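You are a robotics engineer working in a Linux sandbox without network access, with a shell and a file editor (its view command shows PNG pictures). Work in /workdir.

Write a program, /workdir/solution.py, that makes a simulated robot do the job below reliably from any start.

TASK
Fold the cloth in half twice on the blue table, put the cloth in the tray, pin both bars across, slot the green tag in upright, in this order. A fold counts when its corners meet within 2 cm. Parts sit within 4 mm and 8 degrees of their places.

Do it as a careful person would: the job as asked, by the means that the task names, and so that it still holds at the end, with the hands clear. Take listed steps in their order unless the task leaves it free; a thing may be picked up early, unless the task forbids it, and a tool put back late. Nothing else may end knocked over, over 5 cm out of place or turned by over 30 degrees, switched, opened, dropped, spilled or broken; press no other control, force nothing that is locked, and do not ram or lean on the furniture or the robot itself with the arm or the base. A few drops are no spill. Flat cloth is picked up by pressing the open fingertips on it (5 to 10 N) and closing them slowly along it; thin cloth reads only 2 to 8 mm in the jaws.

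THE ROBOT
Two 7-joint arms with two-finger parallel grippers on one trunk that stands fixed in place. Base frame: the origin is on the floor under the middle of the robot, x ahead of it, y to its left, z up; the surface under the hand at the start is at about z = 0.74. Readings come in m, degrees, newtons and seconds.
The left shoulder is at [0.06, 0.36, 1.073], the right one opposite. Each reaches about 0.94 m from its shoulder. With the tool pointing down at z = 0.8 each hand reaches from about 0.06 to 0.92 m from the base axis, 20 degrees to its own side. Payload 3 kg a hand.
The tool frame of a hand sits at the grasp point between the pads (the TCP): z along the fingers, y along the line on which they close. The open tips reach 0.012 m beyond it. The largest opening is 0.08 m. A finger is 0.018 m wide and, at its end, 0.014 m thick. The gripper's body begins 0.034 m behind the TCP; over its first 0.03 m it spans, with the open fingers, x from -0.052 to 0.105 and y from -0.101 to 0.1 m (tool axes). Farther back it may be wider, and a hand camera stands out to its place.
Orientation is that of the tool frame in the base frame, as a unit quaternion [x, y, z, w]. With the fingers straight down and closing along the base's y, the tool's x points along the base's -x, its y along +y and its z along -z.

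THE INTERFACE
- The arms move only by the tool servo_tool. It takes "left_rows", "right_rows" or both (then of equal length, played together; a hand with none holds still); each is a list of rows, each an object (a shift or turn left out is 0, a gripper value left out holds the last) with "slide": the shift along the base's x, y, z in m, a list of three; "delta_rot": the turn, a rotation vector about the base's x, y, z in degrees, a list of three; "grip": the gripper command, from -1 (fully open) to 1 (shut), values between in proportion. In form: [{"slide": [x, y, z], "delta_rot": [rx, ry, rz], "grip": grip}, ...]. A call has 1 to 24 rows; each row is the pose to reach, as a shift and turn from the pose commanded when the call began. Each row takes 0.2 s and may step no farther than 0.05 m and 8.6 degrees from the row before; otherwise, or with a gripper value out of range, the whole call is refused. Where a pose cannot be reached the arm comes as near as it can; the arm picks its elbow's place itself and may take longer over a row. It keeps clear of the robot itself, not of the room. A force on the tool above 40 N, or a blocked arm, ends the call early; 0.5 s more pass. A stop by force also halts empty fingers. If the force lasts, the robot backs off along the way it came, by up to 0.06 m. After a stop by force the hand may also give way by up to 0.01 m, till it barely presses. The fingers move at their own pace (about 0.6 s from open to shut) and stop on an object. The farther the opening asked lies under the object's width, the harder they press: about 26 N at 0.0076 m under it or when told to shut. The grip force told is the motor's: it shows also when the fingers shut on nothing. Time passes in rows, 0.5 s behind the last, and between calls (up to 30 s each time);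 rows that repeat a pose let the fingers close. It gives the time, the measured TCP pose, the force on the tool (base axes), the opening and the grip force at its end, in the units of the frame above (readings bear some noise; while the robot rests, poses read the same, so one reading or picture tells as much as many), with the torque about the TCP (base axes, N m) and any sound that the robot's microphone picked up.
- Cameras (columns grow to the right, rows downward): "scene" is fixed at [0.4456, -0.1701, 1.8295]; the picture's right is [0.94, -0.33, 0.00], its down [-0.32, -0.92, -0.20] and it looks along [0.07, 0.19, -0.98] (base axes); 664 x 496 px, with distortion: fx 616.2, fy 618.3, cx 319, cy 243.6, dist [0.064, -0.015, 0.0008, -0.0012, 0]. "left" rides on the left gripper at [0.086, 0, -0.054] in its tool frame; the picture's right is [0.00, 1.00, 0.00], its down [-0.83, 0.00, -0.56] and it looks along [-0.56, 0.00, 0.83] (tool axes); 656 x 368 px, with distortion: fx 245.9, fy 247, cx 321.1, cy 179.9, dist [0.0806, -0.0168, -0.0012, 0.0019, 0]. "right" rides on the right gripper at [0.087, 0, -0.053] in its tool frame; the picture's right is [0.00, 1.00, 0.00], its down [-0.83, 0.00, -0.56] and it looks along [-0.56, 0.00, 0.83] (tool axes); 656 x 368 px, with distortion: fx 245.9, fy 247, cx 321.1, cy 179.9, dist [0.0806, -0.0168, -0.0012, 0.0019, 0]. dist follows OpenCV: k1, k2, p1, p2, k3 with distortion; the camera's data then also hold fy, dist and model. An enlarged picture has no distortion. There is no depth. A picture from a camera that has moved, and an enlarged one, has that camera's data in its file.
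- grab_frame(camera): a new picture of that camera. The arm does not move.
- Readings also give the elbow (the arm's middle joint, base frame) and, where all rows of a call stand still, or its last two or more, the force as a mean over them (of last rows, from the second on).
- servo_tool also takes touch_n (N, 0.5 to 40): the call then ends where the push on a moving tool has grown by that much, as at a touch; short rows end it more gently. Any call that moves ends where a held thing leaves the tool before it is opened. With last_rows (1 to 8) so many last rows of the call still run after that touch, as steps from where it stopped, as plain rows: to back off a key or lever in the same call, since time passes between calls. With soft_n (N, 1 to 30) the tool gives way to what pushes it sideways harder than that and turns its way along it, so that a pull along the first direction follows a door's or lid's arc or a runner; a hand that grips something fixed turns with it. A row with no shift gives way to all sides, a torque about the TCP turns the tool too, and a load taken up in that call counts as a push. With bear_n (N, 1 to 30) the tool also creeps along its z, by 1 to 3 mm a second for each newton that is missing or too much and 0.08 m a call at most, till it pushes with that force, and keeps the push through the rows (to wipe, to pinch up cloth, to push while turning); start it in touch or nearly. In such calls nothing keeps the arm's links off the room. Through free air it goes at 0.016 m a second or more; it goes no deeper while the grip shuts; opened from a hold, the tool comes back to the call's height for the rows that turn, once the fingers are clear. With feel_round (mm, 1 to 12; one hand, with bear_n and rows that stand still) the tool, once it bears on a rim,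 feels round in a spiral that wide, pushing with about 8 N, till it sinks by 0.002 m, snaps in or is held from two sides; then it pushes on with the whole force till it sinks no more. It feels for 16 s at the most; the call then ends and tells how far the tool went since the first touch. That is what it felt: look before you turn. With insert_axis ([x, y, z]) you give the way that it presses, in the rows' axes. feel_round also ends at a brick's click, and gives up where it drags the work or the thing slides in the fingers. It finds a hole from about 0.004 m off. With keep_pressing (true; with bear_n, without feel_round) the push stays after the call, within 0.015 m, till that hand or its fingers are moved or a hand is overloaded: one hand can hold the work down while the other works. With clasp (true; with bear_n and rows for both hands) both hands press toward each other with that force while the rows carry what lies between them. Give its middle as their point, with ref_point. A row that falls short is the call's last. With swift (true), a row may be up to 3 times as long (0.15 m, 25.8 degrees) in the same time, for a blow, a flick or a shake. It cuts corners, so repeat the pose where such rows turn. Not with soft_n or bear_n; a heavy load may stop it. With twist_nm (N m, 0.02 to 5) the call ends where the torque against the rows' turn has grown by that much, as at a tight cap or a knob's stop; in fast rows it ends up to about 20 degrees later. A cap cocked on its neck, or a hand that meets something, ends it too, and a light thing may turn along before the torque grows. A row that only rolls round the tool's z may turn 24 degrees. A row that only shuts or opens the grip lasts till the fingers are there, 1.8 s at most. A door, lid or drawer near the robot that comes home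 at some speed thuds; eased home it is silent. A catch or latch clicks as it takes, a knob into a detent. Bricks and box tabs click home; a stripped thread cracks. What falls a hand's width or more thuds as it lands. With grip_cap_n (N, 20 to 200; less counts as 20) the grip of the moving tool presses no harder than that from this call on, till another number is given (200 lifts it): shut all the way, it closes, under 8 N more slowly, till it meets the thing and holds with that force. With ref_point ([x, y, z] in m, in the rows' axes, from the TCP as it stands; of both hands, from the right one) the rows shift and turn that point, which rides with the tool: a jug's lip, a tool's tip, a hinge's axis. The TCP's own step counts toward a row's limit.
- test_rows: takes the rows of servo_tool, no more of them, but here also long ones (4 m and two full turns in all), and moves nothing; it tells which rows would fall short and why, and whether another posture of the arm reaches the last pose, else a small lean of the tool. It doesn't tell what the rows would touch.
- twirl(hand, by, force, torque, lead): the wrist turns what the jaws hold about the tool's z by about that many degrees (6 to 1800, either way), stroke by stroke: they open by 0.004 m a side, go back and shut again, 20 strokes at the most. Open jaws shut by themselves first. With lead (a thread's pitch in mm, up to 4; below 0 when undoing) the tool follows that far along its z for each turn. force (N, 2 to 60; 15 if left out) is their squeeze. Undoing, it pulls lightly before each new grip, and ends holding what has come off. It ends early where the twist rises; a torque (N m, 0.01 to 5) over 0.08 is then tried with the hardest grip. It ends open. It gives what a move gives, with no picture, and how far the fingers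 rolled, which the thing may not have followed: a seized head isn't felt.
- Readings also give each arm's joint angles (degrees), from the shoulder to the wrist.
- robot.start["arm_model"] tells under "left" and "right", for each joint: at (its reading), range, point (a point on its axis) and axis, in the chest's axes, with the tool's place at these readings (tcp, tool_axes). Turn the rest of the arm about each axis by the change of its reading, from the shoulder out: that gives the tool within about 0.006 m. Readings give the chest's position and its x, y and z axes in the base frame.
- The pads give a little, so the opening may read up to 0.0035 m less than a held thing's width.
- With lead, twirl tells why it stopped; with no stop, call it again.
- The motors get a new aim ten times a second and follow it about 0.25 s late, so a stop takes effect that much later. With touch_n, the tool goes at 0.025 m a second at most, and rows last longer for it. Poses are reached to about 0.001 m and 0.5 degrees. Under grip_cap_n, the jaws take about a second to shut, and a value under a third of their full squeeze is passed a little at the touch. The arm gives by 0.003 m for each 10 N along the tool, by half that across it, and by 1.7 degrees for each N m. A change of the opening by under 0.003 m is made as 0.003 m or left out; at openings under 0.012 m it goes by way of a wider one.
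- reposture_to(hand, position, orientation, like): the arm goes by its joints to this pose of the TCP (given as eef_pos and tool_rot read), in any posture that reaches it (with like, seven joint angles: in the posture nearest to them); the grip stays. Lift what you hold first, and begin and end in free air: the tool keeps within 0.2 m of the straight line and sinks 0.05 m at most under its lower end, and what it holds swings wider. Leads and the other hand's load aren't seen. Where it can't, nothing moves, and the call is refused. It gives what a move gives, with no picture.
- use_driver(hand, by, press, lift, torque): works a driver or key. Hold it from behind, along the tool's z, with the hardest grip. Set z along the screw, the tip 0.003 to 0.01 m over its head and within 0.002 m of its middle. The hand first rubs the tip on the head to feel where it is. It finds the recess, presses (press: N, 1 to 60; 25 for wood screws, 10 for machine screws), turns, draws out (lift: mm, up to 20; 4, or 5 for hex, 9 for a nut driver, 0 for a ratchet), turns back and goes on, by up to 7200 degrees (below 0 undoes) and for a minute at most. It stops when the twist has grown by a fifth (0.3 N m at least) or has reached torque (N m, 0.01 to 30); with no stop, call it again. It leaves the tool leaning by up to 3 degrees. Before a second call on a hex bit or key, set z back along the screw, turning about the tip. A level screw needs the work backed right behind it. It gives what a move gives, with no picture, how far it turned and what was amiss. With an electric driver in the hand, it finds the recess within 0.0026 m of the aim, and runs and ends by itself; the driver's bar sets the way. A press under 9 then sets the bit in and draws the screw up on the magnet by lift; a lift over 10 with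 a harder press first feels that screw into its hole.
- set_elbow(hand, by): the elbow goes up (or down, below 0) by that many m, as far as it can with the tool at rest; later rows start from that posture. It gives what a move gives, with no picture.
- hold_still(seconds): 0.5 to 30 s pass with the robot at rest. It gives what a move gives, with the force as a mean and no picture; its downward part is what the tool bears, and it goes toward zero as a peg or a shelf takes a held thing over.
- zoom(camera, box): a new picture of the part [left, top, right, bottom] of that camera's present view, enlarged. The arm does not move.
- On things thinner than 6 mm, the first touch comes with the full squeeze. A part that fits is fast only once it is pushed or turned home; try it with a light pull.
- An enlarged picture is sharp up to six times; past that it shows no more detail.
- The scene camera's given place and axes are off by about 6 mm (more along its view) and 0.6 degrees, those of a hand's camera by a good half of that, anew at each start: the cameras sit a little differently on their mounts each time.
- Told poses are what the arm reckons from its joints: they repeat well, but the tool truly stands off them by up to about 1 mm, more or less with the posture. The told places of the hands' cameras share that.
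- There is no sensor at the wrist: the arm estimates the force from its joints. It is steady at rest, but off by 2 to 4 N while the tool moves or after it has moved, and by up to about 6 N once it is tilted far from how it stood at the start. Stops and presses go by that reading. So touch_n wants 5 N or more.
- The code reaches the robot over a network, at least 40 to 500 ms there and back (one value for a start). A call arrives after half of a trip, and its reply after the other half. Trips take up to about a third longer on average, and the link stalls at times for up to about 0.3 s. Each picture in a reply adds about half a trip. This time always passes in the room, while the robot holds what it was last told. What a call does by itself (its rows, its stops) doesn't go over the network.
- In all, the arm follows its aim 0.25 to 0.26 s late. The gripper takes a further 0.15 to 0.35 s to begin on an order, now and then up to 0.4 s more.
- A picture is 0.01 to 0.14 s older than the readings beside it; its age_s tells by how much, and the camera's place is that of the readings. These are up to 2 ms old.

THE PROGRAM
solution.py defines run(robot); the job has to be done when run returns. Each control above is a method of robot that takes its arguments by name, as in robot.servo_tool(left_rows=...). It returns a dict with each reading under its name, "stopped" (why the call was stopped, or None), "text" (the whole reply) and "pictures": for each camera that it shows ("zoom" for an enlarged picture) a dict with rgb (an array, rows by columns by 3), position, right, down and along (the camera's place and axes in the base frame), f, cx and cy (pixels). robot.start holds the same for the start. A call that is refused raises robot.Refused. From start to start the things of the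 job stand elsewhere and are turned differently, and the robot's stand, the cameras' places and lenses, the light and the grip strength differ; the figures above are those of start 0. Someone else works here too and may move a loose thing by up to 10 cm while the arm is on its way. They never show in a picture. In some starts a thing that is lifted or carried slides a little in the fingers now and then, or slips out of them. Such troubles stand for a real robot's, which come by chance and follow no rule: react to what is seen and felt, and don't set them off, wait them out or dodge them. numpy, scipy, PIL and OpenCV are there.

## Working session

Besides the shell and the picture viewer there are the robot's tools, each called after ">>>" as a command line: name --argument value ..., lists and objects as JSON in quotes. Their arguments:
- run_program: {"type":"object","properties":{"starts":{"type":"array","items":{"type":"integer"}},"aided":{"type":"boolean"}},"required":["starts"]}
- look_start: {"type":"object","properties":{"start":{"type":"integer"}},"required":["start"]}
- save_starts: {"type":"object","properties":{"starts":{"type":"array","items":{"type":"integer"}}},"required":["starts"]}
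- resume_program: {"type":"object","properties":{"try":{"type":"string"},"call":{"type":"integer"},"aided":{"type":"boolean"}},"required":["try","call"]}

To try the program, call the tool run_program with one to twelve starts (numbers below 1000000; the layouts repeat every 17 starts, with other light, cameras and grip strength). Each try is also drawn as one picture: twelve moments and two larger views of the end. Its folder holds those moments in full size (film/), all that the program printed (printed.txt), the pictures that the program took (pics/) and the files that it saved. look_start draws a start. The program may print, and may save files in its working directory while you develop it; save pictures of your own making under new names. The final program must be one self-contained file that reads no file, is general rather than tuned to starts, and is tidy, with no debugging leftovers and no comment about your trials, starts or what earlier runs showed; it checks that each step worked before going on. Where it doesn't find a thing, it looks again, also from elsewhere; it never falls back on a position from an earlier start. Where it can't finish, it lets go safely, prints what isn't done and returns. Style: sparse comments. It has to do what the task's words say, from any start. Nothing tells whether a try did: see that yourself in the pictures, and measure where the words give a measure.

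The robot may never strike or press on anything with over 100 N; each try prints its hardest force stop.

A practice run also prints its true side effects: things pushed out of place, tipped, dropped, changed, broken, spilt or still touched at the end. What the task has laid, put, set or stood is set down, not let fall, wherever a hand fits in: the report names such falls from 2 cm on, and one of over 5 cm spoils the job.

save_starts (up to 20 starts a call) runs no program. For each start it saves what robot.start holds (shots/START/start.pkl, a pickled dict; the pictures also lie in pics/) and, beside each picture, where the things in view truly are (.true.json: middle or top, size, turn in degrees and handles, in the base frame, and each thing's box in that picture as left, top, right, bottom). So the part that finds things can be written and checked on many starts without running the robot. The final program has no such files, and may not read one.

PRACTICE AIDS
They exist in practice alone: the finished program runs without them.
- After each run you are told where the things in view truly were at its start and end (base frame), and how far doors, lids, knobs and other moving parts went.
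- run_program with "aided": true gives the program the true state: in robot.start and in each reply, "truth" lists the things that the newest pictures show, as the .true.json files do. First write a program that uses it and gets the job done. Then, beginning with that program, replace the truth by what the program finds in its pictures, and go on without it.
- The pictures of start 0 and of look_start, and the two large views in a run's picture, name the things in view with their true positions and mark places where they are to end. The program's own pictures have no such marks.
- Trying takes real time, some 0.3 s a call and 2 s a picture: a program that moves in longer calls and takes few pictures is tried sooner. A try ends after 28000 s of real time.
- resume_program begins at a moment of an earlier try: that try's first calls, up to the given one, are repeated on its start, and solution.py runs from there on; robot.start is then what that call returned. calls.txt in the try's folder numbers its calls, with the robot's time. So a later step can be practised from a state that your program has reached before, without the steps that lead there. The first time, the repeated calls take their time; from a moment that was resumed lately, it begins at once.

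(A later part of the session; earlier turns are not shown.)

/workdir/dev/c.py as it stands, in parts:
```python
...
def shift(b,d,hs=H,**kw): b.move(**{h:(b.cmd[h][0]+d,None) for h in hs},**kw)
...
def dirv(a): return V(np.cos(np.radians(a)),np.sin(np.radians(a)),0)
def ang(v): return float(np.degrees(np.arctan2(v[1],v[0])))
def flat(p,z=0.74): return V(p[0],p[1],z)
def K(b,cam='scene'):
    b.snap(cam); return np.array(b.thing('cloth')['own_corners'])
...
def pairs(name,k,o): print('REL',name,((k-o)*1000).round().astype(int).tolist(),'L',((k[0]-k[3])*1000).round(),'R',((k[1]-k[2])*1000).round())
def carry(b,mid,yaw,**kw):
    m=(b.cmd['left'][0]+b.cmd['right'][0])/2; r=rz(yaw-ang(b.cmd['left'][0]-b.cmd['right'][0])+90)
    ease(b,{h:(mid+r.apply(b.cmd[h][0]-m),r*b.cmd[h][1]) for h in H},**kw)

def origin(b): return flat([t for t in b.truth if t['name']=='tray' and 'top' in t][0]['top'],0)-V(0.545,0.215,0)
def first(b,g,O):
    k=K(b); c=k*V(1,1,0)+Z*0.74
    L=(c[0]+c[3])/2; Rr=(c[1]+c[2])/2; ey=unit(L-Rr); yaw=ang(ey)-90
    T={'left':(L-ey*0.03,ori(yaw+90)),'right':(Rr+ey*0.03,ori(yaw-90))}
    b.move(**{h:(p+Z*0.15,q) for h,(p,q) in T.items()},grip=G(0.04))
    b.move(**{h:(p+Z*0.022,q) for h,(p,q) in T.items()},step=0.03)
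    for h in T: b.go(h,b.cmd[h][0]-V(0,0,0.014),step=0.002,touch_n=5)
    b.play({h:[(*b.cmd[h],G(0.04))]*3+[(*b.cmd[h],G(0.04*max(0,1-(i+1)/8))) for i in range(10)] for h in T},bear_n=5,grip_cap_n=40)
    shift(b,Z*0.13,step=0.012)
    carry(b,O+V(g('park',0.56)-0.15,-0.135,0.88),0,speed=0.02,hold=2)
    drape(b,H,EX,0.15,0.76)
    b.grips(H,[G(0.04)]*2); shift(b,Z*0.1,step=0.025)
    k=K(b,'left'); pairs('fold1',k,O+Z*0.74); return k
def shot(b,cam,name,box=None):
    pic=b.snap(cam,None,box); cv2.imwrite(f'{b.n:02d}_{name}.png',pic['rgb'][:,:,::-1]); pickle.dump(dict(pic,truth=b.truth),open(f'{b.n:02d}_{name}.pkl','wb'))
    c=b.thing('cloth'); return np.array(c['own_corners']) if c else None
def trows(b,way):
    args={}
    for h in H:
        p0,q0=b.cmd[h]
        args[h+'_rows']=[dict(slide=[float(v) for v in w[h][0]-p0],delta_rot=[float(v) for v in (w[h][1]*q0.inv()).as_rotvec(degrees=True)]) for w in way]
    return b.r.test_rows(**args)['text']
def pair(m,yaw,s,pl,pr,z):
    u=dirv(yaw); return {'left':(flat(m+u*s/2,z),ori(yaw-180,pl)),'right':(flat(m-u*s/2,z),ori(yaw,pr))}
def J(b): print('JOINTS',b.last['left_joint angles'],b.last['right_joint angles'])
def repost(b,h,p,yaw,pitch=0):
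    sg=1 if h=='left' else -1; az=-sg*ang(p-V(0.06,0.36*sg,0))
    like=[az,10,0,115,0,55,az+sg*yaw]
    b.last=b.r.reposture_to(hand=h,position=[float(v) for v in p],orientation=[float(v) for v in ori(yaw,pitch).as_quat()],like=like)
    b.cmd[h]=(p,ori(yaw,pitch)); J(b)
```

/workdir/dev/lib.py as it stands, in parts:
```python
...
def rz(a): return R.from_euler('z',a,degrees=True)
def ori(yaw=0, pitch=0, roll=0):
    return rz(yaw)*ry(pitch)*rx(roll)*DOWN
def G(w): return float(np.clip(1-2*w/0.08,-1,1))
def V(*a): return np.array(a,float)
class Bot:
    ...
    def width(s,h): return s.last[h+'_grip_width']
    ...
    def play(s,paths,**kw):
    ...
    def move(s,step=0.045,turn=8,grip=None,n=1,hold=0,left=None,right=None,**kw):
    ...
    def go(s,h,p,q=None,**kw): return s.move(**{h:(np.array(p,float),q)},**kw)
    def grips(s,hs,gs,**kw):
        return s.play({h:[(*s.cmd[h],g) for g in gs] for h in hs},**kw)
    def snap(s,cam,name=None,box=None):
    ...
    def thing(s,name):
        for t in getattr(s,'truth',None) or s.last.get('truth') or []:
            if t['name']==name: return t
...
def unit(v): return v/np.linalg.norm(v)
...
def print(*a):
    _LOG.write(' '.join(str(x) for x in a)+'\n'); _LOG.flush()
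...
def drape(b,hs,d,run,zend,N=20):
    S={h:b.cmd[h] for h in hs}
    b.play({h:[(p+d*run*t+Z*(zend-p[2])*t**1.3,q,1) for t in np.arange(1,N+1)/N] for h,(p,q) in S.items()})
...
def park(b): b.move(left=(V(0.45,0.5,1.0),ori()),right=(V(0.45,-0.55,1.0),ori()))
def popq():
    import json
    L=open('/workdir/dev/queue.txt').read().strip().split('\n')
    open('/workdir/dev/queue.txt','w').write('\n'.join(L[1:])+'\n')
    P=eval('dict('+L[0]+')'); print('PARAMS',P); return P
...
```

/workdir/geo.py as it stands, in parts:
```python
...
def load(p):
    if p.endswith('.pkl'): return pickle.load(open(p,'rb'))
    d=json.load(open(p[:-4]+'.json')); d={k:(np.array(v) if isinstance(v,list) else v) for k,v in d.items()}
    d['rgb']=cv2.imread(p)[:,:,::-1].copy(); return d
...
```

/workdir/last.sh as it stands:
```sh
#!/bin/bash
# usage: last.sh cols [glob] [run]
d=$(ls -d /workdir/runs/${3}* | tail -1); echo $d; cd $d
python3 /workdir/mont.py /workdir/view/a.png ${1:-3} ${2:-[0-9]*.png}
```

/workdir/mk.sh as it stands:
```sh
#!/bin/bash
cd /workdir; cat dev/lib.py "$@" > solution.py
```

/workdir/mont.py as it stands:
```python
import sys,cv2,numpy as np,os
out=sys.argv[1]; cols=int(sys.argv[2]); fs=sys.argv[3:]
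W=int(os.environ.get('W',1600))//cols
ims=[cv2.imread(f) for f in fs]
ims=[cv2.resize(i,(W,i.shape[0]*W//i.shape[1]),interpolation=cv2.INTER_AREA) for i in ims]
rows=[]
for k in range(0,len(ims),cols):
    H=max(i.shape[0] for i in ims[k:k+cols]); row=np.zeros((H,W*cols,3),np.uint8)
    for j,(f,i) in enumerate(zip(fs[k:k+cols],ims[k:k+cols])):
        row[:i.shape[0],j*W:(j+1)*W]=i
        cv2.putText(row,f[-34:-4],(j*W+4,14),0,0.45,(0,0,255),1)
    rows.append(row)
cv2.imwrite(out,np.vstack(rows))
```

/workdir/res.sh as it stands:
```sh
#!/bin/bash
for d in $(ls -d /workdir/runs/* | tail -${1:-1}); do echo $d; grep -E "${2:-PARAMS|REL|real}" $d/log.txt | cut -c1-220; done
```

```bash
cd /workdir && cat >> dev/c.py <<'EOF'
def press2(b,T,w0,F,n=10,cap=40,z=0.764):
    b.move(**{h:(flat(p,0.81),q) for h,(p,q) in T.items()},grip=G(w0))
    b.move(**{h:(flat(p,z if h=='right' else z+0.002),q) for h,(p,q) in T.items()},step=0.02)
    for h in T: b.go(h,b.cmd[h][0]-V(0,0,0.018),step=0.002,touch_n=5)
    b.play({h:[(*b.cmd[h],G(w0))]*3+[(*b.cmd[h],G(w0*max(0,1-(i+1)/n))) for i in range(n+2)] for h in T},bear_n=F,grip_cap_n=cap)
def rep(b,name,u,d,cam='right',box=None):
    k=shot(b,cam,name,box)
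    if k is None: k=K(b,'scene')
    g=max(np.linalg.norm(k[i]-k[j]) for i in range(4) for j in range(i))
    A=(k-k.mean(0))@np.array([u,-d,Z]).T*1000; L=A[:,1] if 'hang' not in name else -A[:,2]
    print('REL',name,A.round().astype(int).tolist(),'splay %.0f delta %.0f e %.0f'%((A[0]+A[3]-A[1]-A[2])[0]/2,(L[0]+L[3]-L[1]-L[2])/2,(L[2]+L[3]-L[0]-L[1])/2),'ctr',(k.mean(0)*1000).round(),'top',b.thing('cloth')['top_z'],'w',b.width('left'),b.width('right'),'GAP %.0f'%(g*1000))
def rigid(b,m,r,m2): return {h:(m2+r.apply(b.cmd[h][0]-m),r*b.cmd[h][1]) for h in H}
def swing(b,m2,yaw,speed=0.025,turn=5,hold=2):
    m=(b.cmd['left'][0]+b.cmd['right'][0])/2; n=max(3,int(1.57*max(np.linalg.norm(m2-m)/speed,abs(yaw)/turn))+1)
    ts=list(0.5-0.5*np.cos(np.pi*np.arange(1,n+1)/n))+[1]*hold; W=[rigid(b,m,rz(yaw*t),m+(m2-m)*t) for t in ts]
    b.play({h:[(*w[h],None) for w in W] for h in H})
EOF
cat > dev/e15.py <<'EOF'
def run(robot):
    b=Bot(robot); P=popq(); g=P.get
    k=K(b,'right'); m=flat(k.mean(0))+EY*g('dy',0)
    b.move(right=(V(0.42,-0.25,0.9),ori(0))); repost(b,'left',V(0.62,0.0,0.92),-170,-10)
    T={'right':(m+EX*g('r',0.002),ori(0,g('pr',0))),'left':(m+EX*g('l',0.108),ori(-180,g('pl',-10)))}
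    press2(b,T,g('w0',0.05),g('F',8))
    k=shot(b,'right','pinch',[200,60,456,260]); shot(b,'left','pinch',[150,20,506,280]); pairs('pinch',k,m)
    shift(b,Z*0.18,step=0.012,hold=2)
    rep(b,'hang',EX,-EY); shot(b,'left','hang')
    swing(b,V(0.65,-0.12,0.935),90)
    rep(b,'hang',EY,EX)
    drape(b,H,-EX,0.19,0.762,22)
    rep(b,'end',EY,-EX)
    shift(b,-EX*0.03,step=0.006)
    rep(b,'drag',EY,-EX)
    b.grips(H,[G(0.035)]*2,grip_cap_n=200); shift(b,Z*0.06,step=0.02)
    rep(b,'free',EY,-EX)
EOF
./mk.sh dev/c.py dev/e15.py; printf 'w0=0.05\n' > dev/queue.txt
```

```text
(no output)
```

>>> resume_program --try "026_start0" --call 16 --aided true

```text
start 0: the program ran to its end; ended at 83 s after 23 calls; force stops 0; side effects: none; picture: runs/031_start0/film.png
truly, at the start (base frame, m): cloth middle [0.53, -0.129, 0.741], its own corners [[0.395, 0.058, 0.741], [0.396, -0.302, 0.742], [0.656, -0.311, 0.741], [0.655, 0.049, 0.741]], 100% lying open; blue table top [0.649, 0.315, 0.74], turned -90.0 degrees; tray top [0.545, 0.215, 0.744], turned -90.0 degrees; keeper bar middle [0.703, -0.179, 0.748], turned -86.0 degrees; keeper bar middle [0.805, -0.166, 0.748], turned -99.0 degrees; green tag middle [0.705, 0.03, 0.78], turned -90.0 degrees; tray middle [0.539, 0.215, 0.767], turned -90.0 degrees; leaflet middle [0.843, 0.325, 0.873], turned -90.0 degrees; swatch pad middle [0.6, 0.415, 0.752], turned -180.0 degrees; binding roll middle [0.46, 0.415, 0.756], turned 90.0 degrees; red tag middle [0.765, 0.03, 0.78], turned -90.0 degrees; brown mailer right inner wall middle [0.52, 0.514, 0.741], turned to 0.0 degrees (shut 90.0, open 0.0); brown mailer right wall top middle [0.52, 0.545, 0.741], turned to 0.0 degrees (shut 90.0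, open 0.0); brown mailer right back ear middle [0.612, 0.582, 0.741], turned to 0.0 degrees (shut 90.0, open 0.0); brown mailer right outer wall middle [0.52, 0.578, 0.741], turned to 0.0 degrees (shut 90.0, open 0.0)
truly, at the end (base frame, m): cloth middle [0.511, -0.142, 0.742], its own corners [[0.458, 0.047, 0.742], [0.446, -0.311, 0.743], [0.448, -0.318, 0.741], [0.467, 0.038, 0.741]], 53% lying open; blue table top [0.649, 0.315, 0.74], turned -90.0 degrees; tray top [0.545, 0.215, 0.744], turned -90.0 degrees; keeper bar middle [0.703, -0.179, 0.748], turned -86.0 degrees; keeper bar middle [0.805, -0.166, 0.748], turned -99.0 degrees; green tag middle [0.705, 0.03, 0.78], turned -90.0 degrees; tray middle [0.539, 0.215, 0.767], turned -90.0 degrees; red tag middle [0.765, 0.03, 0.78], turned -90.0 degrees
truly, parts that move: brown mailer right inner wall turns from 90 (shut) to 0 (open) degrees: 0 at the start, 0 to 0 on the way, 0 at the end; brown mailer right wall top turns from 90 (shut) to 0 (open) degrees: 0 at the start, 0 to 0 on the way, 0 at the end; brown mailer right back ear turns from 90 (shut) to 0 (open) degrees: 0 at the start, 0 to 0 on the way, 0 at the end; brown mailer right outer wall turns from 90 (shut) to 0 (open) degrees: 0 at the start, 0 to 0 on the way, 0 at the end; brown mailer right front ear turns from 90 (shut) to 0 (open) degrees: -0 at the start, -0 to -0 on the way, -0 at the end; brown mailer right lid wing turns from 90 (shut) to 0 (open) degrees: 0 at the start, 0 to 0 on the way, 0 at the end
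```

```bash
cd /workdir && ./res.sh 1 'REL|>>|JOI'; ./last.sh 3
```

```text
/workdir/runs/031_start0
JOINTS [30.8, 33.7, 0.5, 91.6, 7.2, 62.4, -142.6] [5.7, -10.3, 12.2, 160.1, 4.5, 30.2, 13.7]
   >> ['left hand out of reach, approached as far as the arm can: row 5 (row 5: the arm would meet the other arm; short by 0.014 m and 1.0 degrees)', 'right hand out of reach, approached as far as the arm can: row 5 (row
   >> ['left hand out of reach, approached as far as the arm can: row 3 (row 3: the arm would meet the other arm; short by 0.01 m and 0.0 degrees)', 'right hand out of reach, approached as far as the arm can: row 3 (row 
   >> ['the right wrist leant on something, up to 11 N', 'stops so far: 1']
   >> ['the left forearm leant on something, up to 4 N', 'stops so far: 1']
   >> ['the right wrist leant on something, up to 15 N', 'stops so far: 1']
REL pinch [[8, 179, 2], [-5, -172, 3], [-3, -179, 1], [17, 170, 1]] L [-9.  9.  1.] R [-2.  7.  2.]
   >> ['the left forearm leant on something, up to 6 N', 'stops so far: 2']
REL hang [[3, 183, 0], [-9, -175, 1], [-7, -182, -1], [12, 174, -1]] splay 16 delta 1 e 2 ctr [ 455. -136.  742.] top 0.756 w 0.0 0.0 GAP 365
   >> ['the left forearm leant on something, up to 4 N', 'stops so far: 2']
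   >> ['stops so far: 2']
REL hang [[183, -3, 0], [-175, 9, 1], [-182, 7, -1], [174, -12, -1]] splay 357 delta 1 e 2 ctr [ 455. -136.  742.] top 0.756 w 0.0 0.0 GAP 365
   >> ['stops so far: 2']
REL end [[183, 3, 0], [-175, -9, 1], [-182, -7, -1], [174, 12, -1]] splay 357 delta 16 e 6 ctr [ 455. -136.  742.] top 0.756 w 0.0 0.0 GAP 365
   >> ['stops so far: 2']
REL drag [[183, 3, 0], [-175, -9, 1], [-182, -7, -1], [174, 12, -1]] splay 357 delta 16 e 6 ctr [ 455. -136.  742.] top 0.756 w 0.0 0.0 GAP 365
   >> ['stops so far: 2']
   >> ['stops so far: 2']
REL free [[183, 3, 0], [-175, -9, 1], [-182, -7, -1], [174, 12, -1]] splay 357 delta 16 e 6 ctr [ 455. -136.  742.] top 0.756 w 0.035 0.035 GAP 365
/workdir/runs/031_start0
```

View /workdir/view/a.png

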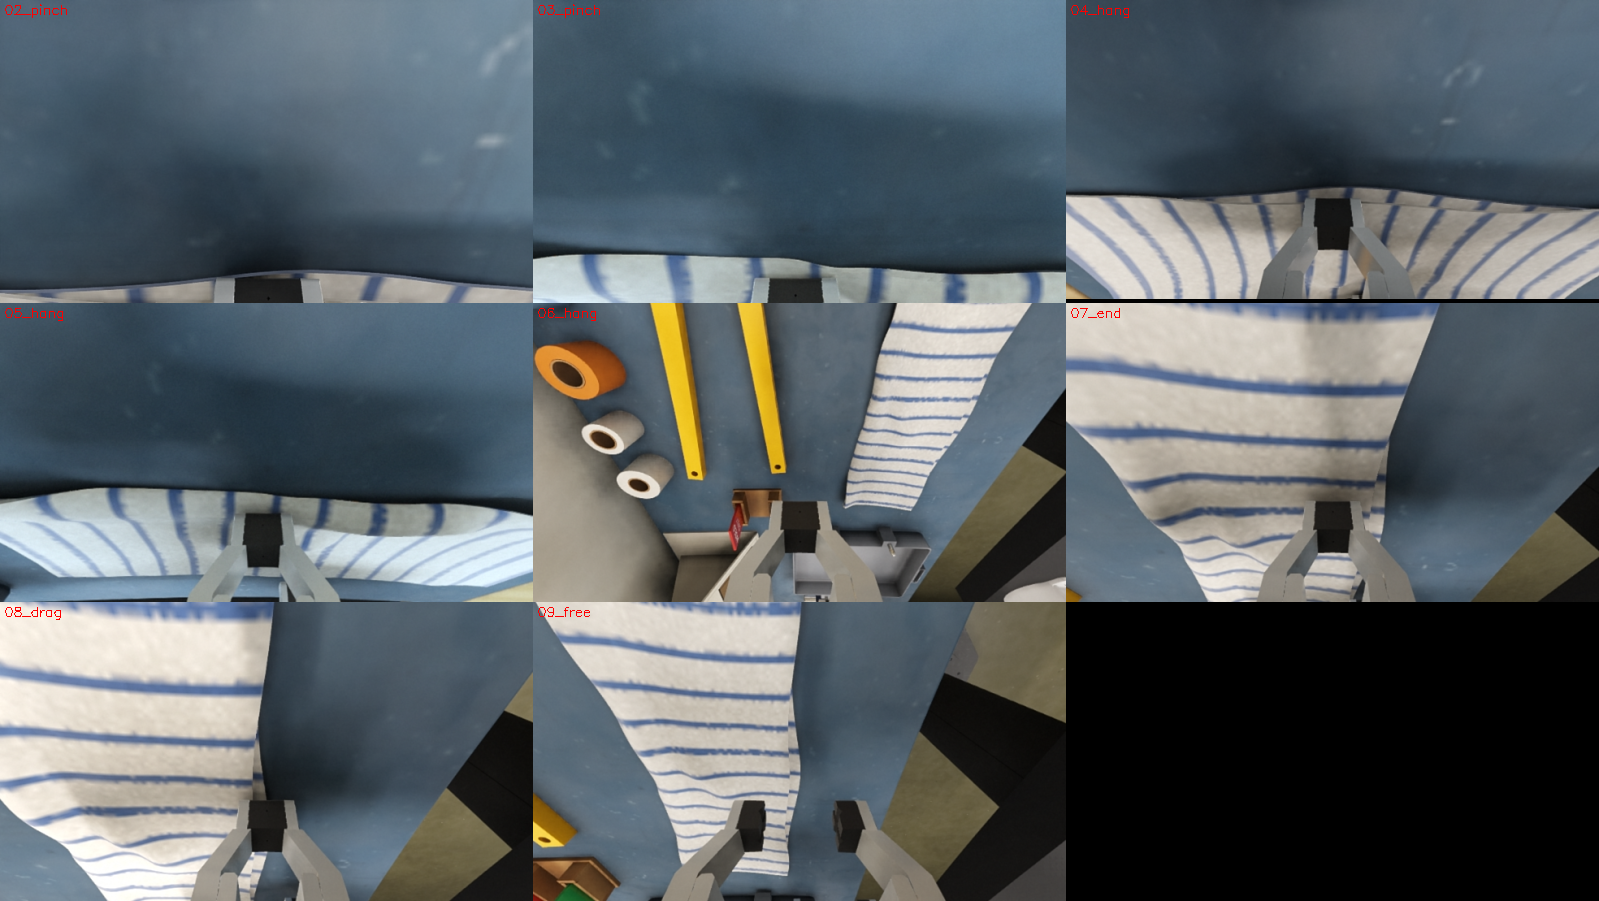

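```bash
cd /workdir && cat > dev/e14.py <<'EOF'
def run(robot):
    b=Bot(robot); b.move(right=(V(0.45,-0.28,0.9),ori(0)))
    repost(b,'left',V(0.6,0.05,0.95),-150,-10)
    for x,y in ((0.565,-0.235),(0.515,-0.135),(0.515,-0.035)):
      for yaw in (15,30,45):
        out=[]
        for pl,pr in ((0,0),(-10,0),(-20,0),(-5,-5),(-10,-10)):
            m=V(x,y,0); ss=[0.18,0.14,0.12,0.11,0.10,0.09,0.08,0.07,0.06]
            t=trows(b,[pair(m,yaw,0.2,pl,pr,0.85)]+[pair(m,yaw,s,pl,pr,0.755) for s in ss])
            import re
            r=[int(v) for v in re.findall(r'short: row (\d+)',t)]
            out.append(((pl,pr),('never' if min(r)<3 else ss[min(r)-3]) if r else 'all',re.findall(r'row \d+: ([^;]*)',t)[0][-9:] if r else ''))
        print('REL',y,yaw,*out)
EOF
./mk.sh dev/c.py dev/e14.py
```

```text
(no output)
```

>>> resume_program --try "026_start0" --call 16

```text
start 0: the program ran to its end; ended at 56 s after 47 calls; force stops 0; side effects: none; picture: runs/032_start0/film.png
truly, at the start (base frame, m): cloth middle [0.53, -0.129, 0.741], its own corners [[0.395, 0.058, 0.741], [0.396, -0.302, 0.742], [0.656, -0.311, 0.741], [0.655, 0.049, 0.741]], 100% lying open; blue table top [0.649, 0.315, 0.74], turned -90.0 degrees; tray top [0.545, 0.215, 0.744], turned -90.0 degrees; keeper bar middle [0.703, -0.179, 0.748], turned -86.0 degrees; keeper bar middle [0.805, -0.166, 0.748], turned -99.0 degrees; green tag middle [0.705, 0.03, 0.78], turned -90.0 degrees; tray middle [0.539, 0.215, 0.767], turned -90.0 degrees; leaflet middle [0.843, 0.325, 0.873], turned -90.0 degrees; swatch pad middle [0.6, 0.415, 0.752], turned -180.0 degrees; binding roll middle [0.46, 0.415, 0.756], turned 90.0 degrees; red tag middle [0.765, 0.03,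 0.78], turned -90.0 degrees; brown mailer right inner wall middle [0.52, 0.514, 0.741], turned to 0.0 degrees (shut 90.0, open 0.0); brown mailer right wall top middle [0.52, 0.545, 0.741], turned to 0.0 degrees (shut 90.0, open 0.0); brown mailer right back ear middle [0.612, 0.582, 0.741], turned to 0.0 degrees (shut 90.0, open 0.0); brown mailer right outer wall middle [0.52, 0.578, 0.741], turned to 0.0 degrees (shut 90.0, open 0.0)
truly, at the end (base frame, m): cloth middle [0.51, -0.137, 0.742], its own corners [[0.447, 0.05, 0.742], [0.448, -0.31, 0.743], [0.451, -0.317, 0.741], [0.456, 0.04, 0.741]], 53% lying open; blue table top [0.649, 0.315, 0.74], turned -90.0 degrees; tray top [0.545, 0.215, 0.744], turned -90.0 degrees; keeper bar middle [0.703, -0.179, 0.748], turned -86.0 degrees; keeper bar middle [0.805, -0.166, 0.748], turned -99.0 degrees; green tag middle [0.705, 0.03, 0.78], turned -90.0 degrees; red tag middle [0.765, 0.03, 0.78], turned -90.0 degrees; tray middle [0.539, 0.215, 0.767], turned -90.0 degrees; label roll middle [0.89, -0.055, 0.76], turned 90.0 degrees; leaflet middle [0.843, 0.325, 0.873], turned -90.0 degrees; label roll middle [0.898, -0.13, 0.76], turned 90.0 degrees; swatch pad middle [0.6, 0.415, 0.752], turned -180.0 degrees; label roll middle [0.89, -0.205, 0.76], turned 90.0 degrees; binding roll middle [0.46, 0.415, 0.756], turned 90.0 degrees
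truly, parts that move: brown mailer right inner wall turns from 90 (shut) to 0 (open) degrees: 0 at the start, 0 to 0 on the way, 0 at the end; brown mailer right wall top turns from 90 (shut) to 0 (open) degrees: 0 at the start, 0 to 0 on the way, 0 at the end; brown mailer right back ear turns from 90 (shut) to 0 (open) degrees: 0 at the start, 0 to 0 on the way, 0 at the end; brown mailer right outer wall turns from 90 (shut) to 0 (open) degrees: 0 at the start, 0 to 0 on the way, 0 at the end; brown mailer right front ear turns from 90 (shut) to 0 (open) degrees: -0 at the start, -0 to -0 on the way, -0 at the end; brown mailer right lid wing turns from 90 (shut) to 0 (open) degrees: 0 at the start, 0 to 0 on the way, 0 at the end
```

```bash
cd /workdir && ./res.sh 1 'REL|>>|JOI'
```

```text
/workdir/runs/032_start0
JOINTS [25.8, 23.1, 2.2, 104.4, 8.8, 58.3, -127.1] [2.3, -6.8, 9.8, 156.3, 2.4, 30.6, 9.8]
REL -0.235 15 ((0, 0), 'never', 'stretched') ((-10, 0), 'never', 'stretched') ((-20, 0), 'never', 'stretched') ((-5, -5), 'never', 'stretched') ((-10, -10), 'never', 'stretched')
REL -0.235 30 ((0, 0), 'never', 'stretched') ((-10, 0), 'never', 'stretched') ((-20, 0), 'never', 'stretched') ((-5, -5), 'never', 'stretched') ((-10, -10), 'never', 'stretched')
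REL -0.235 45 ((0, 0), 'all', '') ((-10, 0), 'all', '') ((-20, 0), 'all', '') ((-5, -5), 0.07, 'other arm') ((-10, -10), 'all', '')
REL -0.135 15 ((0, 0), 'all', '') ((-10, 0), 'all', '') ((-20, 0), 'all', '') ((-5, -5), 'all', '') ((-10, -10), 'all', '')
REL -0.135 30 ((0, 0), 'all', '') ((-10, 0), 'all', '') ((-20, 0), 'all', '') ((-5, -5), 'all', '') ((-10, -10), 'all', '')
REL -0.135 45 ((0, 0), 'all', '') ((-10, 0), 0.07, 'other arm') ((-20, 0), 'all', '') ((-5, -5), 'all', '') ((-10, -10), 'all', '')
REL -0.035 15 ((0, 0), 'all', '') ((-10, 0), 'all', '') ((-20, 0), 'all', '') ((-5, -5), 'all', '') ((-10, -10), 'all', '')
REL -0.035 30 ((0, 0), 'all', '') ((-10, 0), 'all', '') ((-20, 0), 'all', '') ((-5, -5), 'all', '') ((-10, -10), 'all', '')
REL -0.035 45 ((0, 0), 'all', '') ((-10, 0), 0.07, 'other arm') ((-20, 0), 'all', '') ((-5, -5), 0.07, 'other arm') ((-10, -10), 'all', '')
```

```bash
cd /workdir && cat > dev/lay.py <<'EOF'
import pickle,json,numpy as np
def truth(n):
    out={}
    for cam in('scene','left','right'):
        T=json.load(open(f'shots/{n}/pics/000_{cam}.true.json')); T=T if isinstance(T,list) else T['things']
        for t in T: out[(t['name'],tuple(t.get('centre',t.get('top'))))]=t
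    return list(out.values())
if __name__=='__main__':
  for n in range(17):
    T=truth(n); O=np.array([t for t in T if t['name']=='tray' and 'top' in t][0]['top'])-[0.545,0.215,0.744]
    s=f'{n} O={O[:2].round(2)} '
    c=np.array([t for t in T if t['name']=='cloth'][0]['own_corners'])-O
    s+=f'cloth x {c[:,0].min():.3f}-{c[:,0].max():.3f} y {c[:,1].min():.3f}..{c[:,1].max():.3f} '
    for t in sorted([t for t in T if t['name']=='keeper bar'],key=lambda t:t['centre'][0]):
        u=np.array([np.cos(np.radians(t['yaw'])),np.sin(np.radians(t['yaw']))]); u*=np.sign(u[1]); c=(np.array(t['centre'])-O)[:2]
        s+=f' | {(c-u*0.125).round(3)} {(c+u*0.125).round(3)}'
    print(s)
EOF
python3 dev/lay.py
```

```text
0 O=[0. 0.] cloth x 0.395-0.656 y -0.311..0.058  | [ 0.712 -0.304] [ 0.694 -0.054] | [ 0.785 -0.289] [ 0.825 -0.043]
1 O=[0. 0.] cloth x 0.395-0.656 y -0.311..0.058  | [ 0.702 -0.3  ] [ 0.702 -0.05 ] | [ 0.825 -0.314] [ 0.777 -0.068]
2 O=[ 0.05 -0.1 ] cloth x 0.395-0.656 y -0.311..0.058  | [ 0.695 -0.273] [ 0.687 -0.023] | [ 0.801 -0.318] [ 0.757 -0.072]
3 O=[0.05 0.05] cloth x 0.359-0.641 y -0.337..0.048  | [ 0.74  -0.271] [ 0.732 -0.021] | [ 0.795 -0.226] [0.795 0.024]
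4 O=[0.  0.1] cloth x 0.380-0.657 y -0.324..0.058  | [ 0.701 -0.27 ] [ 0.709 -0.02 ] | [ 0.756 -0.289] [ 0.764 -0.039]
5 O=[0.  0.1] cloth x 0.395-0.656 y -0.311..0.058  | [ 0.702 -0.328] [ 0.706 -0.078] | [ 0.755 -0.321] [ 0.837 -0.085]
6 O=[0. 0.] cloth x 0.370-0.633 y -0.297..0.070  | [ 0.692 -0.286] [ 0.696 -0.036] | [ 0.806 -0.323] [ 0.824 -0.073]
7 O=[0.   0.05] cloth x 0.366-0.649 y -0.296..0.070  | [ 0.7   -0.323] [ 0.692 -0.073] | [ 0.823 -0.275] [ 0.819 -0.025]
8 O=[ 0.   -0.05] cloth x 0.367-0.640 y -0.324..0.055  | [ 0.718 -0.299] [ 0.762 -0.053] | [ 0.811 -0.297] [ 0.803 -0.047]
9 O=[0.05 0.  ] cloth x 0.374-0.649 y -0.323..0.057  | [ 0.717 -0.304] [ 0.703 -0.054] | [ 0.826 -0.222] [0.826 0.028]
10 O=[0.05 0.05] cloth x 0.374-0.653 y -0.306..0.058  | [ 0.693 -0.328] [ 0.685 -0.078] | [ 0.795 -0.181] [0.803 0.069]
11 O=[0.05 0.05] cloth x 0.358-0.625 y -0.337..0.026  | [ 0.686 -0.261] [ 0.708 -0.011] | [ 0.833 -0.346] [ 0.833 -0.096]
12 O=[0.   0.05] cloth x 0.380-0.657 y -0.323..0.039  | [ 0.686 -0.324] [ 0.712 -0.076] | [ 0.802 -0.193] [0.806 0.057]
13 O=[0. 0.] cloth x 0.375-0.637 y -0.339..0.031  | [ 0.688 -0.323] [ 0.706 -0.073] | [ 0.744 -0.284] [ 0.752 -0.034]
14 O=[0. 0.] cloth x 0.395-0.656 y -0.311..0.058  | [ 0.715 -0.28 ] [ 0.711 -0.03 ] | [ 0.838 -0.226] [0.794 0.02 ]
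15 O=[0. 0.] cloth x 0.380-0.641 y -0.294..0.075  | [ 0.77  -0.307] [ 0.748 -0.057] | [ 0.831 -0.331] [ 0.817 -0.081]
16 O=[0.  0.1] cloth x 0.395-0.656 y -0.311..0.058  | [ 0.689 -0.302] [ 0.703 -0.052] | [ 0.806 -0.361] [ 0.832 -0.113]
```

```bash
cd /workdir && python3 - <<'EOF'
s=open('dev/c.py').read()
s=s.replace("T={'left':(L-ey*0.03,ori(yaw+90)),'right':(Rr+ey*0.03,ori(yaw-90))}","T={'left':(L-ey*0.03,ori(yaw-90,5)),'right':(Rr+ey*0.03,ori(yaw+90,5))}")
s=s.replace("""    carry(b,O+V(g('park',0.56)-0.15,-0.135,0.88),0,speed=0.02,hold=2)
    drape(b,H,EX,0.15,0.76)""","""    u=dirv(30); swing(b,O+V(0.515,-0.135,0.88)-u*0.095,30-yaw,speed=0.02,turn=3)
    drape(b,H,u,0.15,0.76)""")
s=s.replace("b.grips(H,[G(0.04)]*2); shift(b,Z*0.1,step=0.025)\n    k=K(b,'left'); pairs('fold1',k,O+Z*0.74); return k","b.grips(H,[G(0.04)]*2); shift(b,Z*0.1,step=0.025); J(b)\n    k=K(b,'left'); pairs('fold1',rz(-30).apply(k-k.mean(0)),0); return k")
open('dev/c.py','w').write(s)
EOF
cat > dev/e16.py <<'EOF'
def second(b,g,O):
    k=K(b,'right'); m=flat(k.mean(0)); v=unit(flat(k[0]+k[3]-k[1]-k[2],0)); u=V(v[1],-v[0],0); yaw=ang(u); m=m+v*g('dy',0)
    T={'right':(m+u*g('r',0.002),ori(yaw,g('pr',0))),'left':(m+u*g('l',0.108),ori(yaw-180,g('pl',-12)))}
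    press2(b,T,g('w0',0.05),g('F',8),cap=g('cap',40)); J(b)
    k=shot(b,'right','pinch',[200,60,456,260]); shot(b,'left','pinch',[150,20,506,280]); pairs('pinch w %.4f %.4f'%(b.width('left'),b.width('right')),rz(-yaw).apply(k-m),0)
    shift(b,Z*0.18,step=0.012,hold=2)
    rep(b,'hang',u,-v); shot(b,'left','hang')
    swing(b,O+V(0.65,-0.12,0.935),90-yaw)
    rep(b,'hang',EY,EX)
    drape(b,H,-EX,0.19,0.762,22)
    rep(b,'end',EY,-EX)
    shift(b,-EX*0.03,step=0.006)
    rep(b,'drag',EY,-EX)
    b.grips(H,[G(0.035)]*2,grip_cap_n=200); shift(b,Z*0.06,step=0.02)
    rep(b,'free',EY,-EX); J(b)
def run(robot):
    b=Bot(robot); P=popq(); g=P.get; O=V(0,0,0)
    if g('full'):
        park(b); b.snap('scene'); O=origin(b)
        k=first(b,g,O); m=flat(k.mean(0),0.88); u=dirv(30)
        b.move(left=(m+u*0.2+EY*0.05,ori(-150,-12)),right=(m-u*0.02,ori(30)))
        shot(b,'right','over')
    second(b,g,O)
EOF
./mk.sh dev/c.py dev/e16.py; printf 'full=1\n' > dev/queue.txt
```

```text
(no output)
```

>>> run_program --starts '[0]' --aided true

```text
start 0: the program ran to its end; ended at 80 s after 36 calls; force stops 0; side effects: none; picture: runs/033_start0/film.png
truly, at the start (base frame, m): cloth middle [0.53, -0.129, 0.741], its own corners [[0.395, 0.058, 0.741], [0.396, -0.302, 0.742], [0.656, -0.311, 0.741], [0.655, 0.049, 0.741]], 100% lying open; blue table top [0.649, 0.315, 0.74], turned -90.0 degrees; tray top [0.545, 0.215, 0.744], turned -90.0 degrees; keeper bar middle [0.703, -0.179, 0.748], turned -86.0 degrees; keeper bar middle [0.805, -0.166, 0.748], turned -99.0 degrees; green tag middle [0.705, 0.03, 0.78], turned -90.0 degrees; tray middle [0.539, 0.215, 0.767], turned -90.0 degrees; leaflet middle [0.843, 0.325, 0.873], turned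 -90.0 degrees; swatch pad middle [0.6, 0.415, 0.752], turned -180.0 degrees; binding roll middle [0.46, 0.415, 0.756], turned 90.0 degrees; red tag middle [0.765, 0.03, 0.78], turned -90.0 degrees; brown mailer right inner wall middle [0.52, 0.514, 0.741], turned to 0.0 degrees (shut 90.0, open 0.0); brown mailer right wall top middle [0.52, 0.545, 0.741], turned to 0.0 degrees (shut 90.0, open 0.0); brown mailer right back ear middle [0.612, 0.582, 0.741], turned to 0.0 degrees (shut 90.0, open 0.0); brown mailer right outer wall middle [0.52, 0.578, 0.741], turned to 0.0 degrees (shut 90.0, open 0.0)
truly, at the end (base frame, m): cloth middle [0.496, -0.108, 0.747], its own corners [[0.577, -0.164, 0.741], [0.583, -0.171, 0.744], [0.595, -0.156, 0.743], [0.582, -0.15, 0.742]], 27% lying open; blue table top [0.649, 0.315, 0.74], turned -90.0 degrees; tray top [0.545, 0.215, 0.744], turned -90.0 degrees; keeper bar middle [0.703, -0.179, 0.748], turned -86.0 degrees; keeper bar middle [0.805, -0.166, 0.748], turned -99.0 degrees; green tag middle [0.705, 0.03, 0.78], turned -90.0 degrees; tray middle [0.539, 0.215, 0.767], turned -90.0 degrees; red tag middle [0.765, 0.03, 0.78], turned -90.0 degrees
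truly, parts that move: brown mailer right inner wall turns from 90 (shut) to 0 (open) degrees: 0 at the start, 0 to 0 on the way, 0 at the end; brown mailer right wall top turns from 90 (shut) to 0 (open) degrees: 0 at the start, 0 to 0 on the way, 0 at the end; brown mailer right back ear turns from 90 (shut) to 0 (open) degrees: 0 at the start, 0 to 0 on the way, 0 at the end; brown mailer right outer wall turns from 90 (shut) to 0 (open) degrees: 0 at the start, 0 to 0 on the way, 0 at the end; brown mailer back wall turns from 90 (shut) to 0 (open) degrees: -0 at the start, -0 to -0 on the way, -0 at the end; brown mailer right lid wing turns from 90 (shut) to 0 (open) degrees: 0 at the start, 0 to 0 on the way, 0 at the end; brown mailer right front ear turns from 90 (shut) to 0 (open) degrees: -0 at the start, -0 to -0 on the way, -0 at the end; brown mailer front wall turns from 90 (shut) to 0 (open) degrees: 0 at the start, 0 to 0 on the way, 0 at the end
```

```bash
cd /workdir && ./res.sh 1 'REL|>>|JOI'; ./last.sh 3; grep -n grab runs/033_start0/calls.txt | head -5
```

```text
/workdir/runs/033_start0
JOINTS [24.7, 21.2, 13.7, 124.7, -10.5, 39.9, -14.2] [8.0, 24.6, 4.6, 120.0, -12.1, 34.4, -98.0]
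REL fold1 [[-2, 183, 0], [-4, -175, 1], [0, -183, -1], [7, 175, -1]] L [-9.  9.  1.] R [-4.  8.  2.]
JOINTS [10.4, 61.2, 37.8, 85.8, -29.2, 49.5, -97.2] [26.6, 25.8, -0.4, 142.7, 0.8, 11.7, -3.7]
REL pinch w 0.0078 0.0086 [[3, 166, 3], [-3, -151, 3], [2, -162, 1], [11, 157, 1]] L [-8.  9.  2.] R [-5. 11.  2.]
REL hang [[-4, 7, -3], [-6, -7, 9], [6, -5, -4], [3, 5, -1]] splay -1 delta 5 e 6 ctr [ 476. -154.  755.] top 0.94 w 0.0029 0.0049 GAP 18
REL hang [[-4, 5, -3], [-7, -7, 10], [5, -3, -5], [5, 4, -1]] splay 1 delta 5 e 7 ctr [ 646. -165.  754.] top 0.939 w 0.0029 0.0047 GAP 20
REL end [[-5, -7, -1], [-9, -2, 2], [5, 11, 1], [10, -2, 0]] splay 5 delta -9 e 9 ctr [ 610. -162.  742.] top 0.772 w 0.003 0.004 GAP 20
REL drag [[-4, -6, -1], [-11, -4, 2], [4, 11, 1], [10, -1, 0]] splay 6 delta -7 e 10 ctr [ 581. -161.  742.] top 0.772 w 0.003 0.004 GAP 21
REL free [[-4, -7, -1], [-11, -1, 2], [4, 11, 1], [10, -2, 0]] splay 7 delta -10 e 9 ctr [ 584. -160.  742.] top 0.77 w 0.0348 0.035 GAP 21
JOINTS [8.5, 32.3, 35.6, 128.6, -28.0, 18.6, -25.5] [24.2, 10.2, 2.3, 153.1, -2.0, 16.9, -61.2]
/workdir/runs/033_start0
2:2 2.5 s grab_frame
3:3 2.8 s grab_frame
14:14 33.4 s grab_frame
16:16 36.8 s grab_frame
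17:17 37.2 s grab_frame
```

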